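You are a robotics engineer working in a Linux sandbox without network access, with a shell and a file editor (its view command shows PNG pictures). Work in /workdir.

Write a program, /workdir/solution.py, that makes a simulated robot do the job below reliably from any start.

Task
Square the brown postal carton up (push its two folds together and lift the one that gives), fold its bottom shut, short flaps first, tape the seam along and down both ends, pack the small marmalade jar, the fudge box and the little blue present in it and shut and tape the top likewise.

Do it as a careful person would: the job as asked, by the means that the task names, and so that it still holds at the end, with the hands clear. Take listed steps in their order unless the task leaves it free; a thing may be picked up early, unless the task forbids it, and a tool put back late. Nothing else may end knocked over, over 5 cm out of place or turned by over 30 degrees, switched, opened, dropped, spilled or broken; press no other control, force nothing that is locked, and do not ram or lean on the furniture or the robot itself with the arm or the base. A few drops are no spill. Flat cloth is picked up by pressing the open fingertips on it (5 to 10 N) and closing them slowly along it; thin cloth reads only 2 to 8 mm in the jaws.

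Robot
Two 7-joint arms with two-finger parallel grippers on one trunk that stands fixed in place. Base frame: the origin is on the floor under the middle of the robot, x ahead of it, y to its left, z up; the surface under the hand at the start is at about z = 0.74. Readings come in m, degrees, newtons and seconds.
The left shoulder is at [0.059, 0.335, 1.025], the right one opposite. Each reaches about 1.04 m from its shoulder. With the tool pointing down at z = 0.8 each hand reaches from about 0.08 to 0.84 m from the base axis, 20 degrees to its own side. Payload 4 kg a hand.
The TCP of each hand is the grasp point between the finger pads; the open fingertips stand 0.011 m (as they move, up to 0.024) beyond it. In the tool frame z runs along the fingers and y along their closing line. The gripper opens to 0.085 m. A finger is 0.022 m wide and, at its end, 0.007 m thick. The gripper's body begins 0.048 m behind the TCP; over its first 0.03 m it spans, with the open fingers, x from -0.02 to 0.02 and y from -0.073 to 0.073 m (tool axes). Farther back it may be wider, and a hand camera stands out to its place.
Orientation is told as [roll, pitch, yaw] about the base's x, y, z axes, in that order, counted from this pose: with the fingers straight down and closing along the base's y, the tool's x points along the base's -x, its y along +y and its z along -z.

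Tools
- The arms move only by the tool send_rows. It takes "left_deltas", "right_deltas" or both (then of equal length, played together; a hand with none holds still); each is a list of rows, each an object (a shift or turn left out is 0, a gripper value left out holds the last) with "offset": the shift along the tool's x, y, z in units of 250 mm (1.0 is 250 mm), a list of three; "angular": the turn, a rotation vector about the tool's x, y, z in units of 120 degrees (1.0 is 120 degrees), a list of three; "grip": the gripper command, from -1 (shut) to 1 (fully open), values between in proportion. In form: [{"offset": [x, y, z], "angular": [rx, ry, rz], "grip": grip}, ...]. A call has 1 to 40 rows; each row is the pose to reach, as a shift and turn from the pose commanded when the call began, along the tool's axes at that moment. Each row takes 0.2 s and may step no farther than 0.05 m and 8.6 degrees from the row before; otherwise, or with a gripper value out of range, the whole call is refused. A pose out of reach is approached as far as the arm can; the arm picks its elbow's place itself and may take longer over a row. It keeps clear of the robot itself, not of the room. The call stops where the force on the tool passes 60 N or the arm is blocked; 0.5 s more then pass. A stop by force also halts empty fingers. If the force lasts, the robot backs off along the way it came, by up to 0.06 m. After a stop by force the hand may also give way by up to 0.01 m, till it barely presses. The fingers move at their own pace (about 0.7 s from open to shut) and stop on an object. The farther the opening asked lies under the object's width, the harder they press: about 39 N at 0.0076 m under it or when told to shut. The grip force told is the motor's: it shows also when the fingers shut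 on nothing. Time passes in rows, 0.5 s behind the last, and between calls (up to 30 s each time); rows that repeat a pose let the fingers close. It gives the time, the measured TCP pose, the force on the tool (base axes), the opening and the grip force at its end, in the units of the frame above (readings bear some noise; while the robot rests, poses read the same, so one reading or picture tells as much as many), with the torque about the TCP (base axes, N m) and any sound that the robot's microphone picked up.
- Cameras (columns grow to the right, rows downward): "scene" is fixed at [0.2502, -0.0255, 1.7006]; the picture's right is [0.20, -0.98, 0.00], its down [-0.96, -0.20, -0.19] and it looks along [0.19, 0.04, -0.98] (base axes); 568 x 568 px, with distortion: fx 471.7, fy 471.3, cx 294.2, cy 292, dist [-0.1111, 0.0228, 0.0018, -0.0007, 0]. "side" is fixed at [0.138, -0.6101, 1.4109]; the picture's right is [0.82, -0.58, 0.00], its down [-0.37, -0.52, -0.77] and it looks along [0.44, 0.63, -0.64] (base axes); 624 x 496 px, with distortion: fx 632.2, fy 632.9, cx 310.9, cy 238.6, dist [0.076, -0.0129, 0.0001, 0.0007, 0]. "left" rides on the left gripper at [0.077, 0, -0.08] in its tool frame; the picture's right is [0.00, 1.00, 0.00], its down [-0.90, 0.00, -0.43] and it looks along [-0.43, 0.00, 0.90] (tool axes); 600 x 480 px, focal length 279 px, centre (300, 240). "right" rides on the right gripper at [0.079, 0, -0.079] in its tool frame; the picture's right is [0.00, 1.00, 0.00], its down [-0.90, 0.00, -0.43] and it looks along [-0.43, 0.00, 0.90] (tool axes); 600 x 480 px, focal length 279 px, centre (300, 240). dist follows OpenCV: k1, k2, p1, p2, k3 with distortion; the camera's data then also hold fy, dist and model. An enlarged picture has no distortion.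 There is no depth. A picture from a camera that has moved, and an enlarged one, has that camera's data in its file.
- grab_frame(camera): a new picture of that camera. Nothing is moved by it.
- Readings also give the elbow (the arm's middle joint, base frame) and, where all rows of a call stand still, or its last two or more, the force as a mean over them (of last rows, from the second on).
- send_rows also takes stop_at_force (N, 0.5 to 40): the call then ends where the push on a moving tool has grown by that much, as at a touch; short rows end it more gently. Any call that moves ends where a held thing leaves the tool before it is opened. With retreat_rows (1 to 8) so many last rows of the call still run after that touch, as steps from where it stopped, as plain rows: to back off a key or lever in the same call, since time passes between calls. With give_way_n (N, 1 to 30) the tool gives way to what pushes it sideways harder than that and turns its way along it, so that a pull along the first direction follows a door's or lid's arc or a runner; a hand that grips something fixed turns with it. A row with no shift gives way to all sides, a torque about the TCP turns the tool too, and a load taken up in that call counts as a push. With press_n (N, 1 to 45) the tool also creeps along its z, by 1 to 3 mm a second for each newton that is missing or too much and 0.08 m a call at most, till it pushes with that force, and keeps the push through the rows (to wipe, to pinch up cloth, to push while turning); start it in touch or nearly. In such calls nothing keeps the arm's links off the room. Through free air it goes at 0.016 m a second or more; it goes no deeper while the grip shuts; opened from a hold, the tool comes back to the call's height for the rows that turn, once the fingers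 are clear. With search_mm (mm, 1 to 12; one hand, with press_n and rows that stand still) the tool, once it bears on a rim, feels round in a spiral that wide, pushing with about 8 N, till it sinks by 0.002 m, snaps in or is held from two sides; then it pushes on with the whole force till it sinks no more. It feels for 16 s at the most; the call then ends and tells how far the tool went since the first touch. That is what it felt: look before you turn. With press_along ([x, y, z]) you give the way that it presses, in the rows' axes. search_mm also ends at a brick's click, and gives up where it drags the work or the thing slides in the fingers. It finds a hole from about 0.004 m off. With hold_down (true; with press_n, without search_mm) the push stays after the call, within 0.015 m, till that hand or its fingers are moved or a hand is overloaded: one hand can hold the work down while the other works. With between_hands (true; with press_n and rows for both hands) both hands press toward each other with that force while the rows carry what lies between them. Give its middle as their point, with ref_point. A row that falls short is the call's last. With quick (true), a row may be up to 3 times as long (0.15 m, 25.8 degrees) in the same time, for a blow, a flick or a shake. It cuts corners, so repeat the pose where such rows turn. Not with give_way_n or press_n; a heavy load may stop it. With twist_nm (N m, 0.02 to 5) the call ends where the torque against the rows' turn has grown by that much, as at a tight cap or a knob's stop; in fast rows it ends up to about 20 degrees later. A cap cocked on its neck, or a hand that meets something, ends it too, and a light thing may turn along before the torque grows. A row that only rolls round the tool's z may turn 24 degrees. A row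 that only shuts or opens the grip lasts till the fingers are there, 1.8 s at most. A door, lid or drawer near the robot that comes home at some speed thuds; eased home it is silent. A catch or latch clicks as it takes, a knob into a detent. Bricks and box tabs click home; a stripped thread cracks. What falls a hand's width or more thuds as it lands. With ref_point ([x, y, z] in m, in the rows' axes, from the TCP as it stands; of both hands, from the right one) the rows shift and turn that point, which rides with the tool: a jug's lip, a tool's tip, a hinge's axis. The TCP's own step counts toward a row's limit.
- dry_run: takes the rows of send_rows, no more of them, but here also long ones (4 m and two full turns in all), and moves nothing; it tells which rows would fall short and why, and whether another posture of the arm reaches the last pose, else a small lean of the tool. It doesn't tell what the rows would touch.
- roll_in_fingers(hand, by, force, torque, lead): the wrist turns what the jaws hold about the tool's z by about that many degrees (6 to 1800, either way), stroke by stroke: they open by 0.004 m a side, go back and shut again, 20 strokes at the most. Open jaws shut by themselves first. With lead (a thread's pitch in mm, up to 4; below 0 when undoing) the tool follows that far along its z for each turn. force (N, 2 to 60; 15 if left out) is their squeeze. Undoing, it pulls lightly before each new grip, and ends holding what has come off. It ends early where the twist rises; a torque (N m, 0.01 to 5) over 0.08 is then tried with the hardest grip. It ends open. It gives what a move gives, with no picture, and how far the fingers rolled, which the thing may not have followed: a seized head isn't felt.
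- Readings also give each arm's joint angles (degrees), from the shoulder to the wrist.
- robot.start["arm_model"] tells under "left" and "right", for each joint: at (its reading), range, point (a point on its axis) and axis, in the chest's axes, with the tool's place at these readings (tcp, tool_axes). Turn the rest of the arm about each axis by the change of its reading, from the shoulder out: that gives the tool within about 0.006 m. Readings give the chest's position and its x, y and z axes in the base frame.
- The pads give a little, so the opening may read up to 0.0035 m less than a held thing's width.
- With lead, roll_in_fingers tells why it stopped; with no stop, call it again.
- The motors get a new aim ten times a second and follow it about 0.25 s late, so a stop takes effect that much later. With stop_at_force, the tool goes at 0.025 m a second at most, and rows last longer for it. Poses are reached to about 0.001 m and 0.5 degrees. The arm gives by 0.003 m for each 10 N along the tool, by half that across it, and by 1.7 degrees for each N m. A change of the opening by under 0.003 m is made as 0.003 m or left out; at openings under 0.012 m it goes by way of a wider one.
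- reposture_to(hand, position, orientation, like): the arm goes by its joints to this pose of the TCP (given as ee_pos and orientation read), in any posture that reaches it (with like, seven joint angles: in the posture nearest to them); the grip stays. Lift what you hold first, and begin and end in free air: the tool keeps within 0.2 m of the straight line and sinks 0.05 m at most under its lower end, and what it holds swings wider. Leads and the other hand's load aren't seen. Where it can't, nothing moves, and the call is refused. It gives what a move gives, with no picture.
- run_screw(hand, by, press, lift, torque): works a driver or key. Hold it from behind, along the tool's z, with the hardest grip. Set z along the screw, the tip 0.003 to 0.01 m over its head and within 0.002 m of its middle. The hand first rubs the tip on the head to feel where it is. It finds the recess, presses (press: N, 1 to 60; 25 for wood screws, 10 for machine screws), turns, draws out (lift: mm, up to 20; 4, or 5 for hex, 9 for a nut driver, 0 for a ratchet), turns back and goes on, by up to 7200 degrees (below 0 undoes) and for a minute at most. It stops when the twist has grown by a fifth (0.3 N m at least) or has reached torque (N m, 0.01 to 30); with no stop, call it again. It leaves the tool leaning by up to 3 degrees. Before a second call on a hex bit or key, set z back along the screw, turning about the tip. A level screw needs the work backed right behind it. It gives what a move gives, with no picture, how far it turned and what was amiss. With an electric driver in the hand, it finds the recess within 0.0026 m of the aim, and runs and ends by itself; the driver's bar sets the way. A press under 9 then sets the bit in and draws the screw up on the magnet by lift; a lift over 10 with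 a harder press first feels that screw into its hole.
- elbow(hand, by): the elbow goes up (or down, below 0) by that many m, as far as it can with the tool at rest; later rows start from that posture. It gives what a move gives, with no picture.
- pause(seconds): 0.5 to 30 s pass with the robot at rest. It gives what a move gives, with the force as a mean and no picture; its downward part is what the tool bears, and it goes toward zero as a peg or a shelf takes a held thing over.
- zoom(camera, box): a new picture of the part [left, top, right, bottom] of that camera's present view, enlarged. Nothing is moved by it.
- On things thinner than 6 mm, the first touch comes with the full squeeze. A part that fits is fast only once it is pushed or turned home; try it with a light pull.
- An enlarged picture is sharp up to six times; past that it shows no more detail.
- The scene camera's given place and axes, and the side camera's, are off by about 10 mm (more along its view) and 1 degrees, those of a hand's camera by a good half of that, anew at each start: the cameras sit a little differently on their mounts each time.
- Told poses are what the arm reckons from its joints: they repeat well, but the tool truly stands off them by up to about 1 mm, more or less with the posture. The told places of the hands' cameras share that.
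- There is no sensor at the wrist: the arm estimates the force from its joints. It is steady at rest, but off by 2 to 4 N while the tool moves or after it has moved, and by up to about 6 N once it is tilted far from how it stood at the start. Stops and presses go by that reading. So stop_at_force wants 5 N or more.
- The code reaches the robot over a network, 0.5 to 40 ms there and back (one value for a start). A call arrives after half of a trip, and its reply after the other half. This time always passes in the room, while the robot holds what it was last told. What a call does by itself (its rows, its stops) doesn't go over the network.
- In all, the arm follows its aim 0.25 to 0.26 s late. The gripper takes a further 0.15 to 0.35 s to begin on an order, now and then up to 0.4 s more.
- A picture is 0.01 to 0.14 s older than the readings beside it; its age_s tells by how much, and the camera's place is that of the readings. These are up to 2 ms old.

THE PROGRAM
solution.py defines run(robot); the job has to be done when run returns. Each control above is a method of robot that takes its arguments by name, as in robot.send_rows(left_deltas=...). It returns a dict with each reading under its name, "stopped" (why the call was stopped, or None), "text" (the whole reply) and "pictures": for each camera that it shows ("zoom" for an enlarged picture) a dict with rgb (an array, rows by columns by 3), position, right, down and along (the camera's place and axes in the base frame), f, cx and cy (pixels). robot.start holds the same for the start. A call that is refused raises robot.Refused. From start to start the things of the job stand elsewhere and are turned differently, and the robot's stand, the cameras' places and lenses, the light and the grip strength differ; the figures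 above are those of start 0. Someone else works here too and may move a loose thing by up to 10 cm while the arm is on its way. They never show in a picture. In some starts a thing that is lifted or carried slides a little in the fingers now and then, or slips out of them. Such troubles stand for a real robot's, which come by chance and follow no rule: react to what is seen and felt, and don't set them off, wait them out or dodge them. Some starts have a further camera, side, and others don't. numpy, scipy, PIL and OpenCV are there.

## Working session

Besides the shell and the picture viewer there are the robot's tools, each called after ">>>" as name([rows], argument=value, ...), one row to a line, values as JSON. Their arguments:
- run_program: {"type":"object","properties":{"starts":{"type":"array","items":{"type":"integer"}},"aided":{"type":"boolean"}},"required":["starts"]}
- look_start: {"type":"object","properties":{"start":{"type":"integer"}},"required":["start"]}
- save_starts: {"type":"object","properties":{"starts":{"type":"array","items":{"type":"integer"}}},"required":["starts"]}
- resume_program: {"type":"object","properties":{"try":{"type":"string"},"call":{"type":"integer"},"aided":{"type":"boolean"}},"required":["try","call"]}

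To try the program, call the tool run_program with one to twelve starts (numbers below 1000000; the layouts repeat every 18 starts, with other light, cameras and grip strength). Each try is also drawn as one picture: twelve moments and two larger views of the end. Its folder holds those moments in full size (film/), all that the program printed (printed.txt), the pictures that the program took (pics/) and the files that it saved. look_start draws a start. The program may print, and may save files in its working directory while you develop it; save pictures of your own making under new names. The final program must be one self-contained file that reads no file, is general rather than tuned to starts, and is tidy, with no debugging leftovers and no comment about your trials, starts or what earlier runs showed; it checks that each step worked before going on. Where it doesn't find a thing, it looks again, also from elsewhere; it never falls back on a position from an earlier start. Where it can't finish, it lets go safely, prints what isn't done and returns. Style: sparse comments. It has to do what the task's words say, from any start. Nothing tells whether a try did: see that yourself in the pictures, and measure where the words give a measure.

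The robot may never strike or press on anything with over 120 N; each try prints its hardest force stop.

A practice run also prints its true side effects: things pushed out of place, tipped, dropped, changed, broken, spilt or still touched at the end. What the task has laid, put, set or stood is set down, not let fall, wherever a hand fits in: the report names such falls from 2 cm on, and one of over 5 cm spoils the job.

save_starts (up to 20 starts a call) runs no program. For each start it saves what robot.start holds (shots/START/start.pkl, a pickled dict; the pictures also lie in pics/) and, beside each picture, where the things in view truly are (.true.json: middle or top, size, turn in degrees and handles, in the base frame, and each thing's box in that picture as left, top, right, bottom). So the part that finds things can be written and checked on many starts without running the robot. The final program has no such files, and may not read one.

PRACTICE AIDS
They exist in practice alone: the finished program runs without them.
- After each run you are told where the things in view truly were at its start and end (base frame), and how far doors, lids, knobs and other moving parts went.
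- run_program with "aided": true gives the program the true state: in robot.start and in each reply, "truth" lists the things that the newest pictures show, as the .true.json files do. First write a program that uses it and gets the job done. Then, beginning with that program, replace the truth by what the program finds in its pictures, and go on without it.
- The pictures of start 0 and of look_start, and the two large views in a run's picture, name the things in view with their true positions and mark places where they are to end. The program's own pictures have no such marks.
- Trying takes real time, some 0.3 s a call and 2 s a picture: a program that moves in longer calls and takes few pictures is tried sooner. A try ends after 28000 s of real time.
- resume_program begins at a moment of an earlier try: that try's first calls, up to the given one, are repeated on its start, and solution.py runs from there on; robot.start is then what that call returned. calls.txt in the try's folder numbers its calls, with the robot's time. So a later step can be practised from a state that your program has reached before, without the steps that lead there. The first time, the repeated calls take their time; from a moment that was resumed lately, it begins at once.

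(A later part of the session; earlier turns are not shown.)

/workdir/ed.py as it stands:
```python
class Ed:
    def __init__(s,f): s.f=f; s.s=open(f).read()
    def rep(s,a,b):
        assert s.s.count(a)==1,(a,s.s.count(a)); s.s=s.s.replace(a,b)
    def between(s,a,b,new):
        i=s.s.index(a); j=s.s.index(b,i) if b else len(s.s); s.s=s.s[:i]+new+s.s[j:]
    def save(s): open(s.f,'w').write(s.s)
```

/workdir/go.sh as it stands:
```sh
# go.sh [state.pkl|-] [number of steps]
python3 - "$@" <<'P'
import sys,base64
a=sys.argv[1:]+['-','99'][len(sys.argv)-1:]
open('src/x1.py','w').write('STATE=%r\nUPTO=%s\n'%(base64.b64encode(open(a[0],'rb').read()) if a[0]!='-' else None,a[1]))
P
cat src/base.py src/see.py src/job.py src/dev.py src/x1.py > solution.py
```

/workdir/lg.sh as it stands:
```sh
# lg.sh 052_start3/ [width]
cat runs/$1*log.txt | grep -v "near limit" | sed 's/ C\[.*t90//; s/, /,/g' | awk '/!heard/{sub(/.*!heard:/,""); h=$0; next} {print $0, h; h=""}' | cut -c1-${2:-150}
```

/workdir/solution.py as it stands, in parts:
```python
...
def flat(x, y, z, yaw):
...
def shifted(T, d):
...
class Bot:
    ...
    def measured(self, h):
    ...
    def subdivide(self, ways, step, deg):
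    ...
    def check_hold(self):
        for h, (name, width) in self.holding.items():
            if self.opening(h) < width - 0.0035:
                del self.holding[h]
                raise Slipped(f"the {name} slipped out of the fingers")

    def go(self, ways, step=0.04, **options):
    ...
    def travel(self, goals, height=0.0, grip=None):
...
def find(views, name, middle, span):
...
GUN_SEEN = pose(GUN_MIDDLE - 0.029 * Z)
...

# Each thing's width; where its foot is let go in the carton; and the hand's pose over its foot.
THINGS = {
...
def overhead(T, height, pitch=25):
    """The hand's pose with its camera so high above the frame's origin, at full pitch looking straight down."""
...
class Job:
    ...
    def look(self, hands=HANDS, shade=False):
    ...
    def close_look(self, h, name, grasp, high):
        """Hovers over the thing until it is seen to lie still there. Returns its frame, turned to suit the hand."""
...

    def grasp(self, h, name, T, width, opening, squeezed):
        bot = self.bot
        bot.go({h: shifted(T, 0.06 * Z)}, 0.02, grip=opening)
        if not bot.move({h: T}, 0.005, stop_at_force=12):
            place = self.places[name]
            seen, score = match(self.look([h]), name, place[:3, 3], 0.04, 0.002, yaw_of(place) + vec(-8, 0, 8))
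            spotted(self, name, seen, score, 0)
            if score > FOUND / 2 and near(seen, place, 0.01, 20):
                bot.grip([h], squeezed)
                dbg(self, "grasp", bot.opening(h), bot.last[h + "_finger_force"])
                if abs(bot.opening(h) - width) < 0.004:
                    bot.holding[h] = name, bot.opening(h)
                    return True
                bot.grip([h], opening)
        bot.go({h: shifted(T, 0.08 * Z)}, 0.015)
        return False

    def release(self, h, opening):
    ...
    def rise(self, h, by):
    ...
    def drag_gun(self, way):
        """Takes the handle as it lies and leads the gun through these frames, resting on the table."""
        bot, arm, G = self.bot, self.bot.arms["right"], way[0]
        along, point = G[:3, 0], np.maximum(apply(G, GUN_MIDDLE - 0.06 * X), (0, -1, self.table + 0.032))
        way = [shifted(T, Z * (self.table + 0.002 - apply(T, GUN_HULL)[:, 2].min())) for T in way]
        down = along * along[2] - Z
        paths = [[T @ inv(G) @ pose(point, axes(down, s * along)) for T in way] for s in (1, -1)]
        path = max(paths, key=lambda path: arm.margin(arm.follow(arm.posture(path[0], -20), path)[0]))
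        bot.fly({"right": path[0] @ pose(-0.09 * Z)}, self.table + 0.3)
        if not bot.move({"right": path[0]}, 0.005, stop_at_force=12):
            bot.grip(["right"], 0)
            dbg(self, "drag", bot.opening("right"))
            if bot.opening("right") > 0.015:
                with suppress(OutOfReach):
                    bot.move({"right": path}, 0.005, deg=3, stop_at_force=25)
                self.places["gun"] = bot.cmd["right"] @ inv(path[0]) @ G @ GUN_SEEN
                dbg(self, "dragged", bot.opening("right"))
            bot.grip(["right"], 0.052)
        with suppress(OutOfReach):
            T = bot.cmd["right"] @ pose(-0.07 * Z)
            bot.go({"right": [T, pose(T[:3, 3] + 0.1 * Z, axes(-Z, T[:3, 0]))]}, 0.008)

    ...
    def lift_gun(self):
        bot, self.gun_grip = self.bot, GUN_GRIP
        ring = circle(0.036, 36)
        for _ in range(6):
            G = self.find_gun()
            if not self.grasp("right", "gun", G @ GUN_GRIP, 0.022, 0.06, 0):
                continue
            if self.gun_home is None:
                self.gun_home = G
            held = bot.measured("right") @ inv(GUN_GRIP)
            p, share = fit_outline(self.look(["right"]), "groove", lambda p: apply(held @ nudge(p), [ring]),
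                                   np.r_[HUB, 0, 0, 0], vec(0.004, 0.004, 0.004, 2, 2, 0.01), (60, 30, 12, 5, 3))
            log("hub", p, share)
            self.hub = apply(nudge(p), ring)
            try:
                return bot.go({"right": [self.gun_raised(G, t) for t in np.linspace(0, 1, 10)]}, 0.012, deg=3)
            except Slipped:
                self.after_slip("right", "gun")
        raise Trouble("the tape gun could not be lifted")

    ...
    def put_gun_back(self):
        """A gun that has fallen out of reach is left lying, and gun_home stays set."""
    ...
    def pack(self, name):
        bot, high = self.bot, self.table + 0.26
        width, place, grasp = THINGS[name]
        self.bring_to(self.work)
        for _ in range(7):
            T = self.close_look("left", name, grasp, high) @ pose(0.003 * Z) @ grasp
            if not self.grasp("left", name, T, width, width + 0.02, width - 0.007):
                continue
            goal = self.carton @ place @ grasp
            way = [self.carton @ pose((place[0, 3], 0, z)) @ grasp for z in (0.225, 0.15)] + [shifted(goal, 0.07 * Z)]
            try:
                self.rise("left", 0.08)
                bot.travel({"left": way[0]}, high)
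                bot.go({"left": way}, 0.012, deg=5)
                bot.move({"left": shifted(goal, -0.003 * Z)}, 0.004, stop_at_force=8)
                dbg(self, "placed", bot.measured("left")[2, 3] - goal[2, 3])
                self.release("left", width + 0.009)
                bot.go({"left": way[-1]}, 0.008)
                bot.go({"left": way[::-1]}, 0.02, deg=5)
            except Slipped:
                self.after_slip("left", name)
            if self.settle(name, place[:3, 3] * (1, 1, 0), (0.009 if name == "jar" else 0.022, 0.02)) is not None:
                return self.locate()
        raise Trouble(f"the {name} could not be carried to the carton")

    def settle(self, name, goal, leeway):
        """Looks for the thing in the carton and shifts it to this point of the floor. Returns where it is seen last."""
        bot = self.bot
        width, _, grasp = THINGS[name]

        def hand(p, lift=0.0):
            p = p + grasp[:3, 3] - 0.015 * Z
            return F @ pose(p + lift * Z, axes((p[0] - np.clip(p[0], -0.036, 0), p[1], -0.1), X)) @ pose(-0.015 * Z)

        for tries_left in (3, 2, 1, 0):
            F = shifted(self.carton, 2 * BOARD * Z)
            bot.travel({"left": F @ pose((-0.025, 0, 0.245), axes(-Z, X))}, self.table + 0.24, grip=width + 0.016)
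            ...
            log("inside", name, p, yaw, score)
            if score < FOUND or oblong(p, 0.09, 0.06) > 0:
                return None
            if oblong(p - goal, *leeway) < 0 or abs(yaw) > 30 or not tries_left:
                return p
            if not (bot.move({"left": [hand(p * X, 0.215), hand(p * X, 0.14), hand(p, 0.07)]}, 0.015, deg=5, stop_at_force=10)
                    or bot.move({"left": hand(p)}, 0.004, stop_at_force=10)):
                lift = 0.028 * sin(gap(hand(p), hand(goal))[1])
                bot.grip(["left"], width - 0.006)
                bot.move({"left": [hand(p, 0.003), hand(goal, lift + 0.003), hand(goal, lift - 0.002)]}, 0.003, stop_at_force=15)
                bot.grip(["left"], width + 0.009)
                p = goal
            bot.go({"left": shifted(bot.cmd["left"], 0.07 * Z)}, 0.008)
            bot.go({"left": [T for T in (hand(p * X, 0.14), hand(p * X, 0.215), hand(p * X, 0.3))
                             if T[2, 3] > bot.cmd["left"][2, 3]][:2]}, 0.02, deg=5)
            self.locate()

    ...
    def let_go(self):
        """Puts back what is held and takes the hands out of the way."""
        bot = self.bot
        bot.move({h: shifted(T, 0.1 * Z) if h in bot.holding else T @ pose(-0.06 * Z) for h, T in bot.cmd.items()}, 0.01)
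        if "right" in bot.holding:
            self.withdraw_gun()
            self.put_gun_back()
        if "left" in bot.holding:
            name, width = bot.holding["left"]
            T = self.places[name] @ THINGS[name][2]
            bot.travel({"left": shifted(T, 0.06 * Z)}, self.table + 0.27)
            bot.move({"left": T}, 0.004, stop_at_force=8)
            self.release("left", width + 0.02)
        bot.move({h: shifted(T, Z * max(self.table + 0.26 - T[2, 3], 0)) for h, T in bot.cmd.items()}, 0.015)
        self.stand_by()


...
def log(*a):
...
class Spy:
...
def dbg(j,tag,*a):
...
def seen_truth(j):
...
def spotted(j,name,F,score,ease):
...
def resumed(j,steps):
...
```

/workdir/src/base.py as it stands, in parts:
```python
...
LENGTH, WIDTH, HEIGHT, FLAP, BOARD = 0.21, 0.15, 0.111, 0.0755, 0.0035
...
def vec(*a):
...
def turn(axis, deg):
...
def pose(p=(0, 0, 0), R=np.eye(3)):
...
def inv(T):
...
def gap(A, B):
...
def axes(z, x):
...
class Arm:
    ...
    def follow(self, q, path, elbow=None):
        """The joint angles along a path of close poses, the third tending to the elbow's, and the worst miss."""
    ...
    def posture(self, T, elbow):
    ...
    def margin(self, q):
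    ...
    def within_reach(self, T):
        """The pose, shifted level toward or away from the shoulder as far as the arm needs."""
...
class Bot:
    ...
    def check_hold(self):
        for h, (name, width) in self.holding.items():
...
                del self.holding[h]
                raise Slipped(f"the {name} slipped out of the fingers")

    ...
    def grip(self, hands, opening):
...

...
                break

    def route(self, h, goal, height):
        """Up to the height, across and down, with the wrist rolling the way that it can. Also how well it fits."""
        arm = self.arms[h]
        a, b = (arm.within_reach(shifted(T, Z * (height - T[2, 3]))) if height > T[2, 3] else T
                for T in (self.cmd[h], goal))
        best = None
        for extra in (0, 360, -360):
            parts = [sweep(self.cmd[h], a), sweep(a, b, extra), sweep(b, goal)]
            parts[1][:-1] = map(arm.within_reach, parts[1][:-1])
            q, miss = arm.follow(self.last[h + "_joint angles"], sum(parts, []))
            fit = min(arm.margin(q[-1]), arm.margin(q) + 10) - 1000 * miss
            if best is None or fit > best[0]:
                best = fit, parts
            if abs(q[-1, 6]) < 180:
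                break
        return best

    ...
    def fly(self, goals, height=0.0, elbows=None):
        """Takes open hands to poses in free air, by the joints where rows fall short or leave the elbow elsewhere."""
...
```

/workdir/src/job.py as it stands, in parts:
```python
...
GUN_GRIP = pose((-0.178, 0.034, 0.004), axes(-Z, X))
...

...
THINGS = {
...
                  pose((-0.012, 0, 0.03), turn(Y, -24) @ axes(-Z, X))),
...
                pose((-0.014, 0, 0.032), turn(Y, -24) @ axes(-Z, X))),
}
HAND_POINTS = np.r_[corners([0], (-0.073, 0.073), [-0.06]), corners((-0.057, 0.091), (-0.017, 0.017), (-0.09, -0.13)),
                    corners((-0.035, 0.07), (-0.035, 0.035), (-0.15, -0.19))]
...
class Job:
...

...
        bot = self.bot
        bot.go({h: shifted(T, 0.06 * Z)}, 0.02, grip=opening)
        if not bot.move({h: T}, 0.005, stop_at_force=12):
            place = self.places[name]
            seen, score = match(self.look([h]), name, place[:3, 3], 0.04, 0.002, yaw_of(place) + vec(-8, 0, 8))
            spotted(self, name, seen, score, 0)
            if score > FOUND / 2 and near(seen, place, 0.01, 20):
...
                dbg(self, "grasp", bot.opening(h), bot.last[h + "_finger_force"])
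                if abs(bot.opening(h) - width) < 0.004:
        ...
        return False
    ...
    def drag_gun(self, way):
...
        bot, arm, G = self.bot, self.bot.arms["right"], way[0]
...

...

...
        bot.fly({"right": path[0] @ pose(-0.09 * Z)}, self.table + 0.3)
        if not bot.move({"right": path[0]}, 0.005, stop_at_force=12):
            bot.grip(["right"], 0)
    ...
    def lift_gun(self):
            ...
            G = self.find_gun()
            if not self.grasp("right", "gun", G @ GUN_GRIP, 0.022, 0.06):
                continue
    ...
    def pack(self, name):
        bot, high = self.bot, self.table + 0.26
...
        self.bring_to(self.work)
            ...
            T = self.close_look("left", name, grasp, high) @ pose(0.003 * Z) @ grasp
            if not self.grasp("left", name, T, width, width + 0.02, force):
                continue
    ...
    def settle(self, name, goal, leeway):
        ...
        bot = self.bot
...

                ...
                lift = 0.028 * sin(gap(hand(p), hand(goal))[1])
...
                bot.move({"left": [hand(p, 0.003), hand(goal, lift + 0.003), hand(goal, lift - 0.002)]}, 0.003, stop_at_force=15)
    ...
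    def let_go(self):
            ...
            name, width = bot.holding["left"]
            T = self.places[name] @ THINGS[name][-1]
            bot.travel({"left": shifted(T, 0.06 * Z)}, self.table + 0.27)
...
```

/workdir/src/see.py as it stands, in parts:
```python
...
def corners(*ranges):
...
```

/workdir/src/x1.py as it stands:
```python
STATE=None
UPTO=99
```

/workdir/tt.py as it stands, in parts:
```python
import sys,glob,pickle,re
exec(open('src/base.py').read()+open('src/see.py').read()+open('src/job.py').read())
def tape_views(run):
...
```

View /workdir/runs/069_start27/film.png

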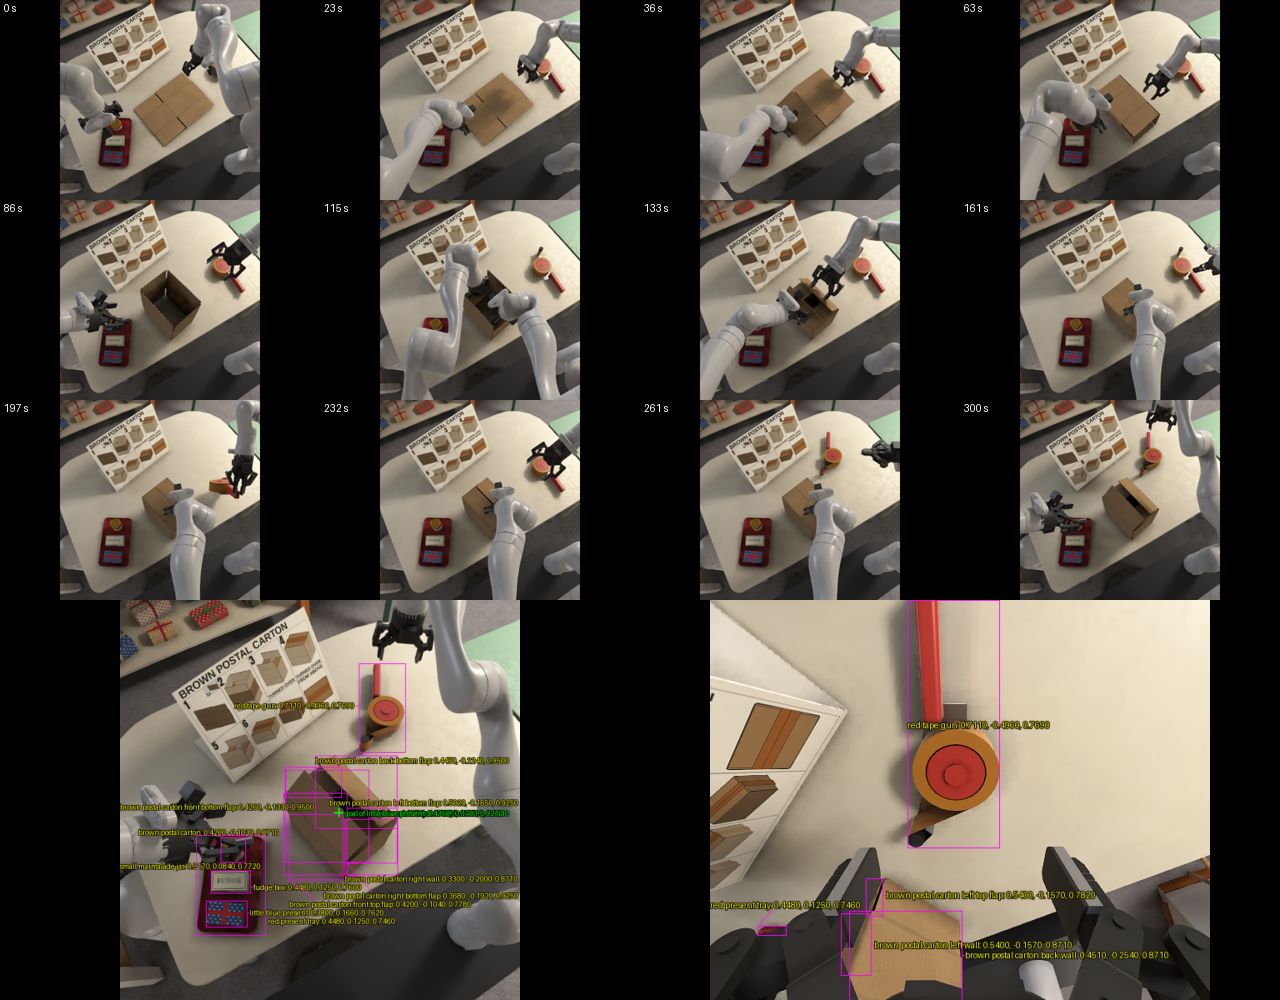

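```bash
cd /workdir && python3 - <<'E'
from ed import Ed
e=Ed('src/base.py')
e.rep('''            if self.opening(h) < width - 0.0035:''','''            if self.opening(h) < width - 0.0035 or self.last[h + "_finger_force"] < 2:''')
e.rep('''    def route(self, h, goal, height):''','''    def squeeze(self, h, width, force):
        """Shuts the jaws step by step until they press with this force, or at once with all they have if there is none."""
        for opening in width - vec(0.003, 0.006, 0.009) if force else [0]:
            self.grip([h], opening)
            if force and self.last[h + "_finger_force"] > force:
                break

    def route(self, h, goal, height):''')
e.save()
e=Ed('src/job.py')
e.between('''# Each thing's width; where''','''HAND_POINTS''','''# Each thing's width; the grip force that is enough; where its foot is let go in the carton; the hand's pose over its foot.
THINGS = {
    "jar": (0.052, 16, pose((-0.038, 0, 2 * BOARD)), pose((0, 0, 0.045), turn(Y, 2) @ axes(-Z, X))),
    "fudge box": (0.0475, 7, pose((0.046, 0.037, 2 * BOARD + 0.009), turn(X, 21)),
                  pose((-0.012, 0, 0.03), turn(Y, -24) @ axes(-Z, X))),
    "present": (0.052, 11, pose((0.048, -0.037, 2 * BOARD + 0.009), turn(X, -21)),
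                pose((-0.014, 0, 0.032), turn(Y, -24) @ axes(-Z, X))),
}
''')
e.rep("def grasp(self, h, name, T, width, opening, squeezed):","def grasp(self, h, name, T, width, opening, force=None):")
e.rep("bot.grip([h], squeezed)","bot.squeeze(h, width, force)")
e.rep("G @ GUN_GRIP, 0.022, 0.06, 0)","G @ GUN_GRIP, 0.022, 0.06)")
e.rep("width, place, grasp = THINGS[name]","width, force, place, grasp = THINGS[name]")
e.rep("width + 0.02, width - 0.007)","width + 0.02, force)")
e.rep("width, _, grasp = THINGS[name]","width, force, _, grasp = THINGS[name]")
e.rep('''bot.grip(["left"], width - 0.006)''','''bot.squeeze("left", width, force)''')
e.rep("THINGS[name][2]","THINGS[name][-1]")
e.between('''        down = along * along[2] - Z
''','''        bot.fly({"right": path[0] @ pose(-0.09 * Z)}''','''
        def plan(s, pitch, roll):
            R = axes(along * along[2] - Z, s * along) @ turn(X, roll) @ turn(Y, pitch)
            path = [T @ inv(G) @ pose(point, R) for T in way]
            q, miss = arm.follow(arm.posture(path[0], -20), path)
            beyond = max(gap(T, arm.within_reach(T))[0] for T in (path[0] @ pose(-0.09 * Z), *path))
            return min(arm.margin(q), 25) - 2000 * (miss + beyond) - pitch / 2 - 2 * abs(roll), path

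        path = max((plan(*k) for k in corners((1, -1), (0, 20, 35), (0, -20, 20))), key=lambda result: result[0])[1]
''')
e.rep('''"""Takes the handle as it lies and leads the gun through these frames, resting on the table."""''','''"""Takes the handle as it lies, leaning if it is far off, and leads the gun through these frames on the table."""''')
e.save()
E
cat moved.py | head -20; python3 moved.py 069_start24 2>&1 | tail -5; bash lg.sh 069_start27/ 150 | sed -n '/== tape the bottom/,/fallen/p'; ls runs/069_start27/state*; sed -n 66,84p runs/069_start27/calls.txt | tr '\n' ';'
```

```text
import sys,glob,pickle,numpy as np
for run in sorted(sum([glob.glob('runs/%s*'%a) for a in sys.argv[1:]],[])):
    last={}; s=''
    for f in sorted(glob.glob(run+'/g*.pkl')):
        d=pickle.load(open(f,'rb'))
        for t in d.get('truth',[]):
            n=t['name']
            if n.startswith('brown postal carton ') : continue
            if n in last and np.linalg.norm(np.subtract(t['centre'],last[n][0]))>.008 and last[n][1]:
                s+=' %s@%s:%d'%(n.split()[-1],f.split('/g')[-1][:3],1000*np.linalg.norm(np.subtract(t['centre'],last[n][0]))); last[n][1]=False
            last.setdefault(n,[t['centre'],True])
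    print(run[5:],s)
069_start24  carton@024:87 jar@024:21 box@024:20 present@024:23 tray@036:21 gun@080:420
== tape the bottom #55 146.1 
#59 hold   FL[-1,0,8] FR[0,0,-1] 
  #61 spot gun [0.473,-0.619] -4 score 0.77 ease 69 err [-1.5  0. ] 0 
  #64 spot gun [0.475,-0.62] -4 score 0.46 ease 0 err [ 0.6 -0.9] 0 
#65 grasp 0.0221 30.8  FL[-1,0,7] FR[-1,0,0] g[38,-17,5] 
hub [-0.1054,0.058,0.0248,-0.1098,0.5241,0.0] 1.0 
slid [0.0105,-0.0035,0.0041,-0.5905,-3.5732,-5.9605] 0.1071 
   #73  STOP row 7 (right hand): the force on the tool changed by as much as  
#73 slide 0.1193 bbf=86 fbf=87 FL[-1,1,5] FR[-2,-1,-8] g[161,-2,14] 
slid [0.0,0.0,0.0,0.0,0.0,0.0] 0.0 
  #81 spot gun [0.477,-0.62] -3 score 0.79 ease 70 err [-0.8  0.5] 0 
  #85 fit [0.435,-0.177] [11.6,-0.7,53.4] 0.93 err [-0.   0.7] yaw -168.0 shear -0 bbf=53 fbf=53 lbf=87 rbf=87 
  #88 fit [0.436,-0.177] [11.6,-0.7,53.5] 0.93 err [0.  0.9] yaw -168.0 shear -0 bbf=53 fbf=53 lbf=87 rbf=87 
#92 hold   FL[-1,0,9] FR[-1,-1,-1] 
  #94 spot gun [0.477,-0.62] -3 score 0.79 ease 70 err [-1.3  0.5] 0 
  #97 spot gun [0.479,-0.621] -3 score 0.47 ease 0 err [ 0.8 -0.4] 0 
#98 grasp 0.0221 30.5  FL[-1,0,9] FR[-2,0,0] g[38,-17,4] 
hub [-0.1056,0.0579,0.0258,0.1706,0.2553,0.0] 1.0 
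SLIP gun thud STOP row 40 (right hand): the held thing left the tool; the commanded
  #112 fallen [0.624,-0.479,0.861] yaw 180 tilt 80 gy_z 0.5 score 0.39 true yaw 146 tilt 0 handle err [-140.   54.   31.] 
runs/069_start27/state13.pkl
runs/069_start27/state2.pkl
runs/069_start27/state27.pkl
runs/069_start27/state37.pkl
runs/069_start27/state55.pkl
66 167.8 s grab_frame;67 173.0 s send_rows;68 181.5 s send_rows;69 182.6 s send_rows;70 184.8 s reposture_to;71 184.8 s grab_frame;72 188.7 s send_rows;73 190.6 s send_rows;74 197.1 s send_rows;75 198.8 s send_rows;76 198.8 s grab_frame;77 206.4 s send_rows;78 208.8 s send_rows;79 210.9 s send_rows;80 213.8 s send_rows;81 213.8 s grab_frame;82 220.1 s send_rows;83 222.8 s reposture_to;84 222.8 s grab_frame;
```

```bash
cd /workdir && python3 moved.py 055 059 062 063 066 069 2>&1 | grep -o "^[0-9_a-z]*\|tray@[0-9:]*" | tr '\n' ' '; cat > src/x2.py <<'E'

def run(robot):
    j=Job(Spy(robot)); b=j.bot
    resumed(j,[("tape the bottom",None)])
    j.gun_home=flat(.473,-.619,j.table,-4)@inv(GUN_SEEN); j.fallen.add('gun'); j.places['gun']=flat(.7,-.49,j.table,0)
    j.put_gun_back(); dbg(j,'back',int(j.gun_home is None))
E
sh go.sh runs/069_start27/state55.pkl && cat src/x2.py >> solution.py
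```

```text
055_start0 055_start1 055_start4 055_start5 055_start6 055_start8 059_start0 059_start10 059_start13 tray@206:79 059_start3 059_start4 059_start9 062_start0 062_start13 063_start14 063_start15 063_start16 063_start17 066_start16 066_start19 066_start20 066_start21 066_start22 066_start23 069_start24 tray@036:21 069_start25 069_start26 069_start27 069_start28 069_start29 069_start30 069_start31 
```

>>> resume_program(try="069_start27", call=117, aided=true)

```text
start 27: the program ran to its end; ended at 415 s after 51 calls; force stops 0; side effects: none; picture: runs/070_start27/film.png
truly, at the start (base frame, m): brown postal carton middle [0.452, -0.157, 0.742], turned -80.0 degrees; small marmalade jar middle [0.517, 0.084, 0.772], turned -121.0 degrees; brown postal carton inside top [0.403, -0.166, 0.818], turned -80.0 degrees; fudge box middle [0.448, 0.125, 0.76], turned -118.0 degrees; little blue present middle [0.38, 0.166, 0.762], turned -123.0 degrees; brown postal carton back wall middle [0.479, -0.304, 0.751], turned to 178.0 degrees (shut 90.0, open 0.0); brown postal carton back top flap middle [0.571, -0.288, 0.751], turned to 0.0 degrees (shut 90.0, open 0.0); brown postal carton back bottom flap middle [0.387, -0.321, 0.751], turned to 0.0 degrees (shut 90.0, open 0.0); red present tray middle [0.448, 0.125, 0.746], turned -121.0 degrees; brown postal carton front top flap middle [0.544, -0.14, 0.742], turned to 0.0 degrees (shut 90.0, open 0.0); brown postal carton left wall middle [0.447, -0.127, 0.748], turned to 2.0 degrees (shut 90.0, open 0.0); brown postal carton front bottom flap middle [0.36, -0.174, 0.742], turned to 0.0 degrees (shut 90.0, open 0.0); red tape gun middle [0.499, -0.604, 0.769], turned -4.0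 degrees; brown postal carton left top flap middle [0.535, -0.111, 0.748], turned to 0.0 degrees (shut 90.0, open 0.0); brown postal carton left bottom flap middle [0.358, -0.144, 0.748], turned to 0.0 degrees (shut 90.0, open 0.0); carton leaflet middle [0.848, -0.176, 0.873], turned -76.0 degrees
truly, at the end (base frame, m): brown postal carton middle [0.42, -0.103, 0.871], turned -169.0 degrees; small marmalade jar middle [0.517, 0.084, 0.772], turned -121.0 degrees; brown postal carton inside top [0.435, -0.178, 0.921], turned -169.0 degrees; fudge box middle [0.448, 0.125, 0.76], turned -118.0 degrees; little blue present middle [0.38, 0.166, 0.762], turned -123.0 degrees; red tape gun middle [0.499, -0.604, 0.769], turned -4.0 degrees; brown postal carton front bottom flap middle [0.426, -0.133, 0.95], turned to 53.2 degrees (shut 90.0, open 0.0); brown postal carton left bottom flap middle [0.502, -0.165, 0.925], turned to 87.4 degrees (shut 90.0, open 0.0); brown postal carton right bottom flap middle [0.368, -0.192, 0.925], turned to 87.4 degrees (shut 90.0, open 0.0); brown postal carton back bottom flap middle [0.445, -0.224, 0.95], turned to 53.2 degrees (shut 90.0, open 0.0); brown postal carton left wall middle [0.54, -0.157, 0.871], turned to 90.1 degrees (shut 90.0, open 0.0); brown postal carton front top flap middle [0.42, -0.104, 0.778], turned to 0.8 degrees (shut 90.0, open 0.0); brown postal carton right wall middle [0.33, -0.2, 0.871], turned to 90.1 degrees (shut 90.0, open 0.0); red present tray middle [0.448, 0.125, 0.746], turned -121.0 degrees; brown postal carton back wall middle [0.451, -0.254, 0.871], turned to 89.9 degrees (shut 90.0, open 0.0); brown postal carton left top flap middle [0.54, -0.157, 0.782], turned to 0.0 degrees (shut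 90.0, open 0.0)
truly, parts that move: brown postal carton back wall turns from 90 (shut) to 0 (open) degrees: 178 at the start, 47.1 to 178 on the way, 89.9 at the end; brown postal carton back top flap turns from 90 (shut) to 0 (open) degrees: 0 at the start, 0 to 1.9 on the way, 1.5 at the end; brown postal carton back bottom flap turns from 90 (shut) to 0 (open) degrees: 0 at the start, 0 to 90.3 on the way, 53.2 at the end; brown postal carton front top flap turns from 90 (shut) to 0 (open) degrees: 0 at the start, 0 to 1.2 on the way, 0.8 at the end; brown postal carton left wall turns from 90 (shut) to 0 (open) degrees: 2 at the start, 2 to 132.9 on the way, 90.1 at the end; brown postal carton front bottom flap turns from 90 (shut) to 0 (open) degrees: 0 at the start, 0 to 90.3 on the way, 53.2 at the end; brown postal carton left top flap turns from 90 (shut) to 0 (open) degrees: 0 at the start, 0 to 0 on the way, 0 at the end; brown postal carton left bottom flap turns from 90 (shut) to 0 (open) degrees: 0 at the start, 0 to 139.4 on the way, 87.4 at the end
```

```bash
cd /workdir && bash lg.sh 070_start27/ 170
```

```text
  #9 fallen [0.736,-0.493,0.769] yaw 147 tilt 6 gy_z -0.1 score 1.07 true yaw 146 tilt 0 handle err [-4.  1. -7.] 
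#12 drag 0.0221 bbf=53 fbf=53 lbf=87 rbf=87 FL[1,0,2] FR[0,2,-1] g[-79,17,-15] 
#14 dragged 0.0221 bbf=53 fbf=53 lbf=87 rbf=87 FL[1,0,2] FR[-1,0,-2] g[-79,17,-15] 
  #22 fallen [0.522,-0.58,0.769] yaw 146 tilt 3 gy_z -0.0 score 1.06 true yaw 147 tilt 0 handle err [-4.  1. -4.] 
#25 drag 0.0221 bbf=53 fbf=53 lbf=87 rbf=87 FL[1,0,2] FR[-1,0,-1] g[-80,18,8] 
#27 dragged 0.0221 bbf=53 fbf=53 lbf=87 rbf=87 FL[1,0,2] FR[-1,0,-1] g[-79,18,8] 
  #35 fallen [0.52,-0.579,0.769] yaw 47 tilt 2 gy_z -0.0 score 1.14 true yaw 46 tilt 0 handle err [ 2.  4. -2.] 
  #37 spot gun [0.52,-0.583] 47 score 0.80 ease 70 err [ 0.1 -0.5] 1 
  #39 spot gun [0.52,-0.583] 47 score 0.81 ease 70 err [ 0.1 -0.5] 1 
  #42 spot gun [0.522,-0.583] 47 score 0.48 ease 0 err [ 1.5 -1.9] 1 
#43 grasp 0.0221 31.0 bbf=53 fbf=53 lbf=87 rbf=87 FL[1,0,1] FR[1,1,-1] g[37,-17,3] 
hub [-0.1063,0.0583,0.0267,-0.1684,0.0519,0.0] 1.0 
slid [-0.0004,0.0012,0.0002,-0.3288,-0.1535,-0.5415] 1.0 
  #51 spot gun [0.474,-0.62] -4 score 0.79 ease 70 err [-0.8 -0.7] 0 
#51 back 1 bbf=53 fbf=53 lbf=87 rbf=87 FL[0,0,1] FR[-2,0,-1] 
```

```bash
cd /workdir; grep "^==" runs/069_start25/log.txt | tr '\n' ';'; cat > src/x2.py <<'E'

def run(robot):
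    j=Job(Spy(robot)); b=j.bot
    resumed(j,[("pack the jar",None)])
    high=j.table+.26
    for name,to in (('fudge box',(.55,.1)),('present',(.55,.25)),('jar',(.42,.0))):
        width,force,place,grasp=THINGS[name]
        T=j.close_look('left',name,grasp,high)@pose(.003*Z)@grasp
        j.grasp('left',name,T,width,width+.02,force)
        j.rise('left',.08); A=shifted(T,Z*(high-T[2,3])); b.go({'left':A}); dbg(j,'up',b.opening('left'),b.last['left_finger_force'])
        B=pose((*to,high),turn(Z,30)@A[:3,:3]); path=b.subdivide({'left':[B]},.045,8)['left']
        rows=b.rows('left',path); 
        for r in rows[-5:]: r['grip']=1.0
        b.holding={}; b.last=b.robot.send_rows(left_deltas=rows); b.cmd['left']=b.measured('left')
        b.fly({'left':overhead(flat(*to,j.table,0),.3)}); v=j.look(['left'])
        seen,score=find(v,name,vec(*to,j.table),.2); spotted(j,name,seen,score,0)
        log([t for k,t in seen_truth(j).items() if name in k and 'tray' not in k])
E
sh go.sh runs/069_start25/state135.pkl && cat src/x2.py >> solution.py
```

```text
== find the things #2 0.0;== square the carton #13 18.2;== turn it bottom up #28 69.2;== fold the bottom #38 89.7;== tape the bottom #56 149.9;== turn it upright #118 294.5;== pack the jar #138 335.9;== pack the fudge box #158 378.5;== pack the present #178 421.2;== fold the top #198 464.5;== tape the top #233 566.3;Traceback (most recent call last):
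  File "<stdin>", line 3, in <module>
FileNotFoundError: [Errno 2] No such file or directory: 'runs/069_start25/state135.pkl'
```

```bash
cd /workdir && sh go.sh runs/069_start25/state138.pkl && cat src/x2.py >> solution.py
```

```text
(no output)
```

>>> resume_program(try="069_start25", call=138, aided=true)

```text
start 25: the program ran to its end; ended at 400 s after 35 calls; force stops 0; side effects: parcel jar is still touched; parcel gift was dropped, not set down; parcel jar was dropped, not set down; parcel fudge was dropped, not set down; picture: runs/071_start25/film.png
truly, at the start (base frame, m): brown postal carton middle [0.4, -0.215, 0.742], turned -90.0 degrees; small marmalade jar middle [0.358, 0.057, 0.772], turned -164.0 degrees; brown postal carton inside top [0.35, -0.215, 0.818], turned -90.0 degrees; fudge box middle [0.336, 0.134, 0.76], turned -161.0 degrees; little blue present middle [0.314, 0.211, 0.762], turned -166.0 degrees; red present tray middle [0.336, 0.134, 0.746], turned -164.0 degrees; brown postal carton back top flap middle [0.494, -0.365, 0.751], turned to 0.0 degrees (shut 90.0, open 0.0); brown postal carton back wall middle [0.4, -0.365, 0.751], turned to 178.0 degrees (shut 90.0, open 0.0); brown postal carton back bottom flap middle [0.306, -0.365, 0.751], turned to 0.0 degrees (shut 90.0, open 0.0); brown postal carton left top flap middle [0.49, -0.185, 0.748], turned to 0.0 degrees (shut 90.0, open 0.0); red tape gun middle [0.42, -0.61, 0.769], turned 0.0 degrees; brown postal carton front top flap middle [0.494, -0.215, 0.742], turned to 0.0 degrees (shut 90.0, open 0.0); brown postal carton left wall middle [0.4, -0.185, 0.748], turned to 2.0 degrees (shut 90.0, open 0.0); brown postal carton front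 bottom flap middle [0.306, -0.215, 0.742], turned to 0.0 degrees (shut 90.0, open 0.0); carton leaflet middle [0.76, -0.27, 0.873], turned -90.0 degrees; brown postal carton left bottom flap middle [0.31, -0.185, 0.748], turned to 0.0 degrees (shut 90.0, open 0.0)
truly, at the end (base frame, m): brown postal carton middle [0.42, -0.099, 0.797], turned 12.0 degrees; small marmalade jar middle [0.183, 0.091, 0.753], turned -13.0 degrees; brown postal carton inside top [0.436, -0.174, 0.748], turned 12.0 degrees; fudge box middle [0.38, 0.124, 0.765], turned -153.0 degrees; little blue present middle [0.424, 0.234, 0.765], turned -150.0 degrees; brown postal carton front top flap middle [0.42, -0.099, 0.891], turned to 0.3 degrees (shut 90.0, open 0.0); brown postal carton left top flap middle [0.331, -0.197, 0.887], turned to 0.0 degrees (shut 90.0, open 0.0); brown postal carton back top flap middle [0.451, -0.249, 0.891], turned to 1.5 degrees (shut 90.0, open 0.0); brown postal carton right top flap middle [0.54, -0.151, 0.887], turned to 0.1 degrees (shut 90.0, open 0.0); red present tray middle [0.336, 0.134, 0.746], turned -164.0 degrees; brown postal carton front bottom flap middle [0.428, -0.136, 0.742], turned to 90.3 degrees (shut 90.0, open 0.0); brown postal carton left wall middle [0.331, -0.197, 0.797], turned to 90.5 degrees (shut 90.0, open 0.0); brown postal carton right wall middle [0.54, -0.151, 0.797], turned to 90.5 degrees (shut 90.0, open 0.0); brown postal carton left bottom flap middle [0.369, -0.19, 0.746], turned to 90.0 degrees (shut 90.0, open 0.0); brown postal carton right bottom flap middle [0.503, -0.159, 0.746], turned to 90.0 degrees (shut 90.0, open 0.0); brown postal carton back wall middle [0.451, -0.25, 0.797], turned to 89.5 degrees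 (shut 90.0, open 0.0)
truly, parts that move: brown postal carton back top flap turns from 90 (shut) to 0 (open) degrees: 0 at the start, 0 to 2 on the way, 1.5 at the end; brown postal carton back wall turns from 90 (shut) to 0 (open) degrees: 178 at the start, 46.5 to 178 on the way, 89.5 at the end; brown postal carton back bottom flap turns from 90 (shut) to 0 (open) degrees: 0 at the start, 0 to 90.3 on the way, 90.2 at the end; brown postal carton left top flap turns from 90 (shut) to 0 (open) degrees: 0 at the start, 0 to 0 on the way, 0 at the end; brown postal carton front top flap turns from 90 (shut) to 0 (open) degrees: 0 at the start, -0.1 to 1.4 on the way, 0.3 at the end; brown postal carton left wall turns from 90 (shut) to 0 (open) degrees: 2 at the start, 2 to 133.5 on the way, 90.5 at the end; brown postal carton front bottom flap turns from 90 (shut) to 0 (open) degrees: 0 at the start, 0 to 90.3 on the way, 90.3 at the end; brown postal carton left bottom flap turns from 90 (shut) to 0 (open) degrees: 0 at the start, 0 to 138.3 on the way, 90 at the end
```

```bash
cd /workdir && bash lg.sh 071_start25/ 220 | sed 's/FL\[.*FR\[[-0-9,]*\]//'; ls runs/071_start25/g*.png | tr '\n' ' '
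```

```text
  #4 spot fudge box [0.337,0.134] 19 score 0.82 ease 70 err [-0.8  0.6] 0 
  #7 spot fudge box [0.336,0.134] -161 score 0.61 ease 0 err [0.1 0.3] 0 
#8 grasp 0.0465 12.2   
#10 up 0.0465 11.5   
  #13 spot fudge box [0.38,0.126] 29 score 0.62 ease 0 err [-0.6 -1.7] 2 thud
[{'name': 'fudge box','centre': [0.38,0.124,0.765],'size': [0.09,0.048,0.032],'yaw': -153.0,'tilt': 6,'foot_top_z': [0.744,0.786]}] 
  #15 spot present [0.314,0.211] 14 score 0.74 ease 47 err [0.1 0.4] 0 
  #18 spot present [0.314,0.211] -166 score 0.74 ease 0 err [0.1 0.4] 0 
#19 grasp 0.052 20.5   
#21 up 0.052 19.8   
  #24 spot present [0.427,0.235] 29 score 0.70 ease 0 err [-3.3  0.3] -1 thud
[{'name': 'little blue present','centre': [0.424,0.234,0.765],'size': [0.085,0.052,0.036],'yaw': -150.0,'tilt': 8,'foot_top_z': [0.74,0.789]}] 
  #26 spot jar [0.359,0.059] -2 score 0.89 ease 69 err [-0.7 -1.9] -0 
  #29 spot jar [0.358,0.06] 87 score 0.83 ease 0 err [-0.4 -3.4] 0 
#30 grasp 0.052 20.9   
#32 up 0.052 20.8   
  #35 spot jar [0.534,-0.198] -2 score 0.01 ease 0 err [ 407.1 -203.1] -0 thud
[{'name': 'small marmalade jar','centre': [0.183,0.091,0.753],'size': [0.052,0.052,0.057],'yaw': -13.0,'tilt': 47,'foot_top_z': [0.712,0.794]}] 
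runs/071_start25/g001_left.png runs/071_start25/g002_right.png runs/071_start25/g004_left.png runs/071_start25/g007_left.png runs/071_start25/g013_left.png runs/071_start25/g015_left.png runs/071_start25/g018_left.png runs/071_start25/g024_left.png runs/071_start25/g026_left.png runs/071_start25/g029_left.png runs/071_start25/g035_left.png 
```

```bash
cd /workdir; python3 mont.py v/a.jpg 2 600 runs/071_start25/g013_left.png runs/071_start25/g024_left.png runs/071_start25/g029_left.png runs/071_start25/g035_left.png
```

```text
(no output)
```

View /workdir/v/a.jpg

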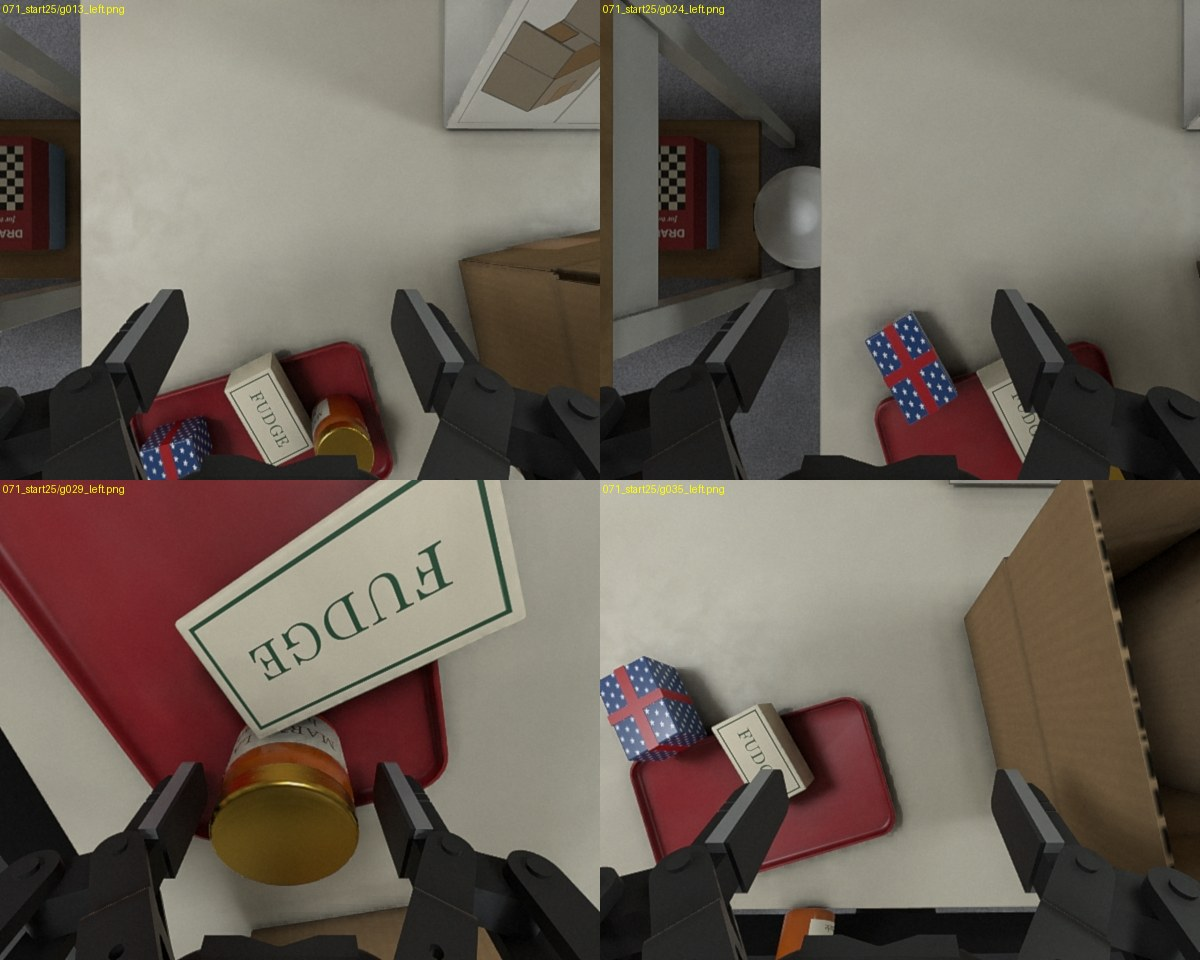

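```bash
cd /workdir && bash lg.sh 069_start24/ 150 | sed -n '1,/== turn it bottom/p'; cat > src/x2.py <<'E'

def run(robot):
    j=Job(Spy(robot)); b=j.bot
    resumed(j,[("pack the jar",None)])
    high=j.table+.2
    def looks(name,to):
        for hh,yaw,d in ((.42,0,(-.05,.08)),(.26,20,(0,0)),(.26,110,(0,0))):
            b.fly({'left':overhead(flat(*(vec(*to)+d),j.table,yaw),hh)}); v=j.look(['left'])
            seen,score=find(v,name,vec(*to,j.table),.14); spotted(j,name,seen,score,0)
        log([t for k,t in seen_truth(j).items() if name in k and 'tray' not in k])
    name='fudge box'; to=(.55,.2)
    width,force,place,grasp=THINGS[name]
    T=j.close_look('left',name,grasp,high)@pose(.003*Z)@grasp
    j.grasp('left',name,T,width,width+.02,force); j.rise('left',.08)
    B=flat(*to,j.table+.001,30)@grasp; b.travel({'left':shifted(B,.03*Z)},high); b.go({'left':B},.005); j.release('left',width+.02); j.look(['left']); j.rise('left',.08)
    looks(name,to)
    name='jar'; to=(.52,.06)
    F=j.close_look('left',name,THINGS[name][-1],high); F=flat(*F[:2,3],j.table+.003,0)
    g=pose((0,0,.032),turn(Y,40)@axes(-Z,X)); 
    b.fly({'left':F@g@pose(-.08*Z)},high); b.go({'left':F@g},.005); b.squeeze('left',.052,16); j.rise('left',.08)
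    B=flat(*to,j.table+.0275,0)@pose(R=turn(Y,-50)@axes(-Z,X)); b.go({'left':[shifted(B,.08*Z)]},.02); b.go({'left':B},.005); dbg(j,'laid'); j.release('left',.07); b.go({'left':B@pose(-.08*Z)},.01)
    looks(name,to)
E
sh go.sh runs/069_start25/state138.pkl && cat src/x2.py >> solution.py
```

```text
== find the things #2 0.0 
survey 0.8953 [0.5178,-0.2873,0.7384,0.5913,-0.0007,0.0,-0.0004,0.126,-0.4717,0.2269,-0.0,0.0001,0.0006,-0.4394,-0.5487,-0.5667] 
leaflet [0.764,-0.338,6.0] 0.74963254 
work [0.435,-0.175] 0.001 
== square the carton #12 14.1 
  #15 fit [0.519,-0.29] [0.3,87.9,-0.0] 0.70  
felt 0.7385 [0.1,0.2,5.8] ['left'] 0.0026 
  #25 fit [0.469,-0.223] [7.1,87.9,-0.0] 0.71 err [ 0.6 -0.5] yaw -83.0 shear 88  
felt 0.7385 [-1.5,0.9,7.2] [] 0.0027 
#28 25 0.3521 C[0.46,-0.149,0.742] y-83.0 t0 bw=155 FL[-2,12,4] FR[2,-12,4] 
#30 over  C[0.415,-0.084,0.846] y-76.0 t81 bw=47 FL[-1,1,0] FR[0,-3,0] 
  #37 fit [0.432,-0.162] [12.4,5.4,-0.4] 0.99 err [0.  1.5] yaw -78.0 shear 5  
== turn it bottom up #37 86.5 
```

>>> resume_program(try="069_start25", call=138, aided=true)

```text
start 25: the program ran to its end; ended at 404 s after 37 calls; force stops 0; side effects: none; picture: runs/072_start25/film.png
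truly, at the start (base frame, m): brown postal carton middle [0.4, -0.215, 0.742], turned -90.0 degrees; small marmalade jar middle [0.358, 0.057, 0.772], turned -164.0 degrees; brown postal carton inside top [0.35, -0.215, 0.818], turned -90.0 degrees; fudge box middle [0.336, 0.134, 0.76], turned -161.0 degrees; little blue present middle [0.314, 0.211, 0.762], turned -166.0 degrees; red present tray middle [0.336, 0.134, 0.746], turned -164.0 degrees; brown postal carton back top flap middle [0.494, -0.365, 0.751], turned to 0.0 degrees (shut 90.0, open 0.0); brown postal carton back wall middle [0.4, -0.365, 0.751], turned to 178.0 degrees (shut 90.0, open 0.0); brown postal carton back bottom flap middle [0.306, -0.365, 0.751], turned to 0.0 degrees (shut 90.0, open 0.0); brown postal carton left top flap middle [0.49, -0.185, 0.748], turned to 0.0 degrees (shut 90.0, open 0.0); red tape gun middle [0.42, -0.61, 0.769], turned 0.0 degrees; brown postal carton front top flap middle [0.494, -0.215, 0.742], turned to 0.0 degrees (shut 90.0, open 0.0); brown postal carton left wall middle [0.4, -0.185, 0.748], turned to 2.0 degrees (shut 90.0, open 0.0); brown postal carton front bottom flap middle [0.306, -0.215, 0.742], turned to 0.0 degrees (shut 90.0, open 0.0); carton leaflet middle [0.76, -0.27, 0.873], turned -90.0 degrees; brown postal carton left bottom flap middle [0.31, -0.185, 0.748], turned to 0.0 degrees (shut 90.0, open 0.0)
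truly, at the end (base frame, m): brown postal carton middle [0.42, -0.099, 0.797], turned 12.0 degrees; small marmalade jar middle [0.521, 0.056, 0.766], turned -90.0 degrees; brown postal carton inside top [0.436, -0.174, 0.748], turned 12.0 degrees; fudge box middle [0.548, 0.2, 0.756], turned 30.0 degrees; little blue present middle [0.314, 0.211, 0.762], turned -166.0 degrees; brown postal carton front top flap middle [0.42, -0.099, 0.891], turned to 0.3 degrees (shut 90.0, open 0.0); brown postal carton right top flap middle [0.54, -0.151, 0.887], turned to 0.1 degrees (shut 90.0, open 0.0); brown postal carton right wall middle [0.54, -0.151, 0.797], turned to 90.5 degrees (shut 90.0, open 0.0); brown postal carton back top flap middle [0.451, -0.249, 0.891], turned to 1.5 degrees (shut 90.0, open 0.0); brown postal carton right bottom flap middle [0.503, -0.159, 0.746], turned to 90.0 degrees (shut 90.0, open 0.0); brown postal carton front bottom flap middle [0.428, -0.136, 0.742], turned to 90.3 degrees (shut 90.0, open 0.0); brown postal carton left top flap middle [0.331, -0.197, 0.887], turned to 0.0 degrees (shut 90.0, open 0.0); red present tray middle [0.336, 0.134, 0.746], turned -164.0 degrees; brown postal carton back bottom flap middle [0.443, -0.212, 0.742], turned to 90.2 degrees (shut 90.0, open 0.0); brown postal carton back wall middle [0.451, -0.25, 0.797], turned to 89.5 degrees (shut 90.0, open 0.0); brown postal carton left bottom flap middle [0.369, -0.19, 0.746], turned to 90.0 degrees (shut 90.0, open 0.0)
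truly, parts that move: brown postal carton back top flap turns from 90 (shut) to 0 (open) degrees: 0 at the start, 0 to 1.5 on the way, 1.5 at the end; brown postal carton back wall turns from 90 (shut) to 0 (open) degrees: 178 at the start, 89.5 to 178 on the way, 89.5 at the end; brown postal carton back bottom flap turns from 90 (shut) to 0 (open) degrees: 0 at the start, 0 to 90.2 on the way, 90.2 at the end; brown postal carton left top flap turns from 90 (shut) to 0 (open) degrees: 0 at the start, 0 to 0 on the way, 0 at the end; brown postal carton front top flap turns from 90 (shut) to 0 (open) degrees: 0 at the start, 0 to 0.3 on the way, 0.3 at the end; brown postal carton left wall turns from 90 (shut) to 0 (open) degrees: 2 at the start, 2 to 90.5 on the way, 90.5 at the end; brown postal carton front bottom flap turns from 90 (shut) to 0 (open) degrees: 0 at the start, 0 to 90.3 on the way, 90.3 at the end; brown postal carton left bottom flap turns from 90 (shut) to 0 (open) degrees: 0 at the start, 0 to 90 on the way, 90 at the end
```

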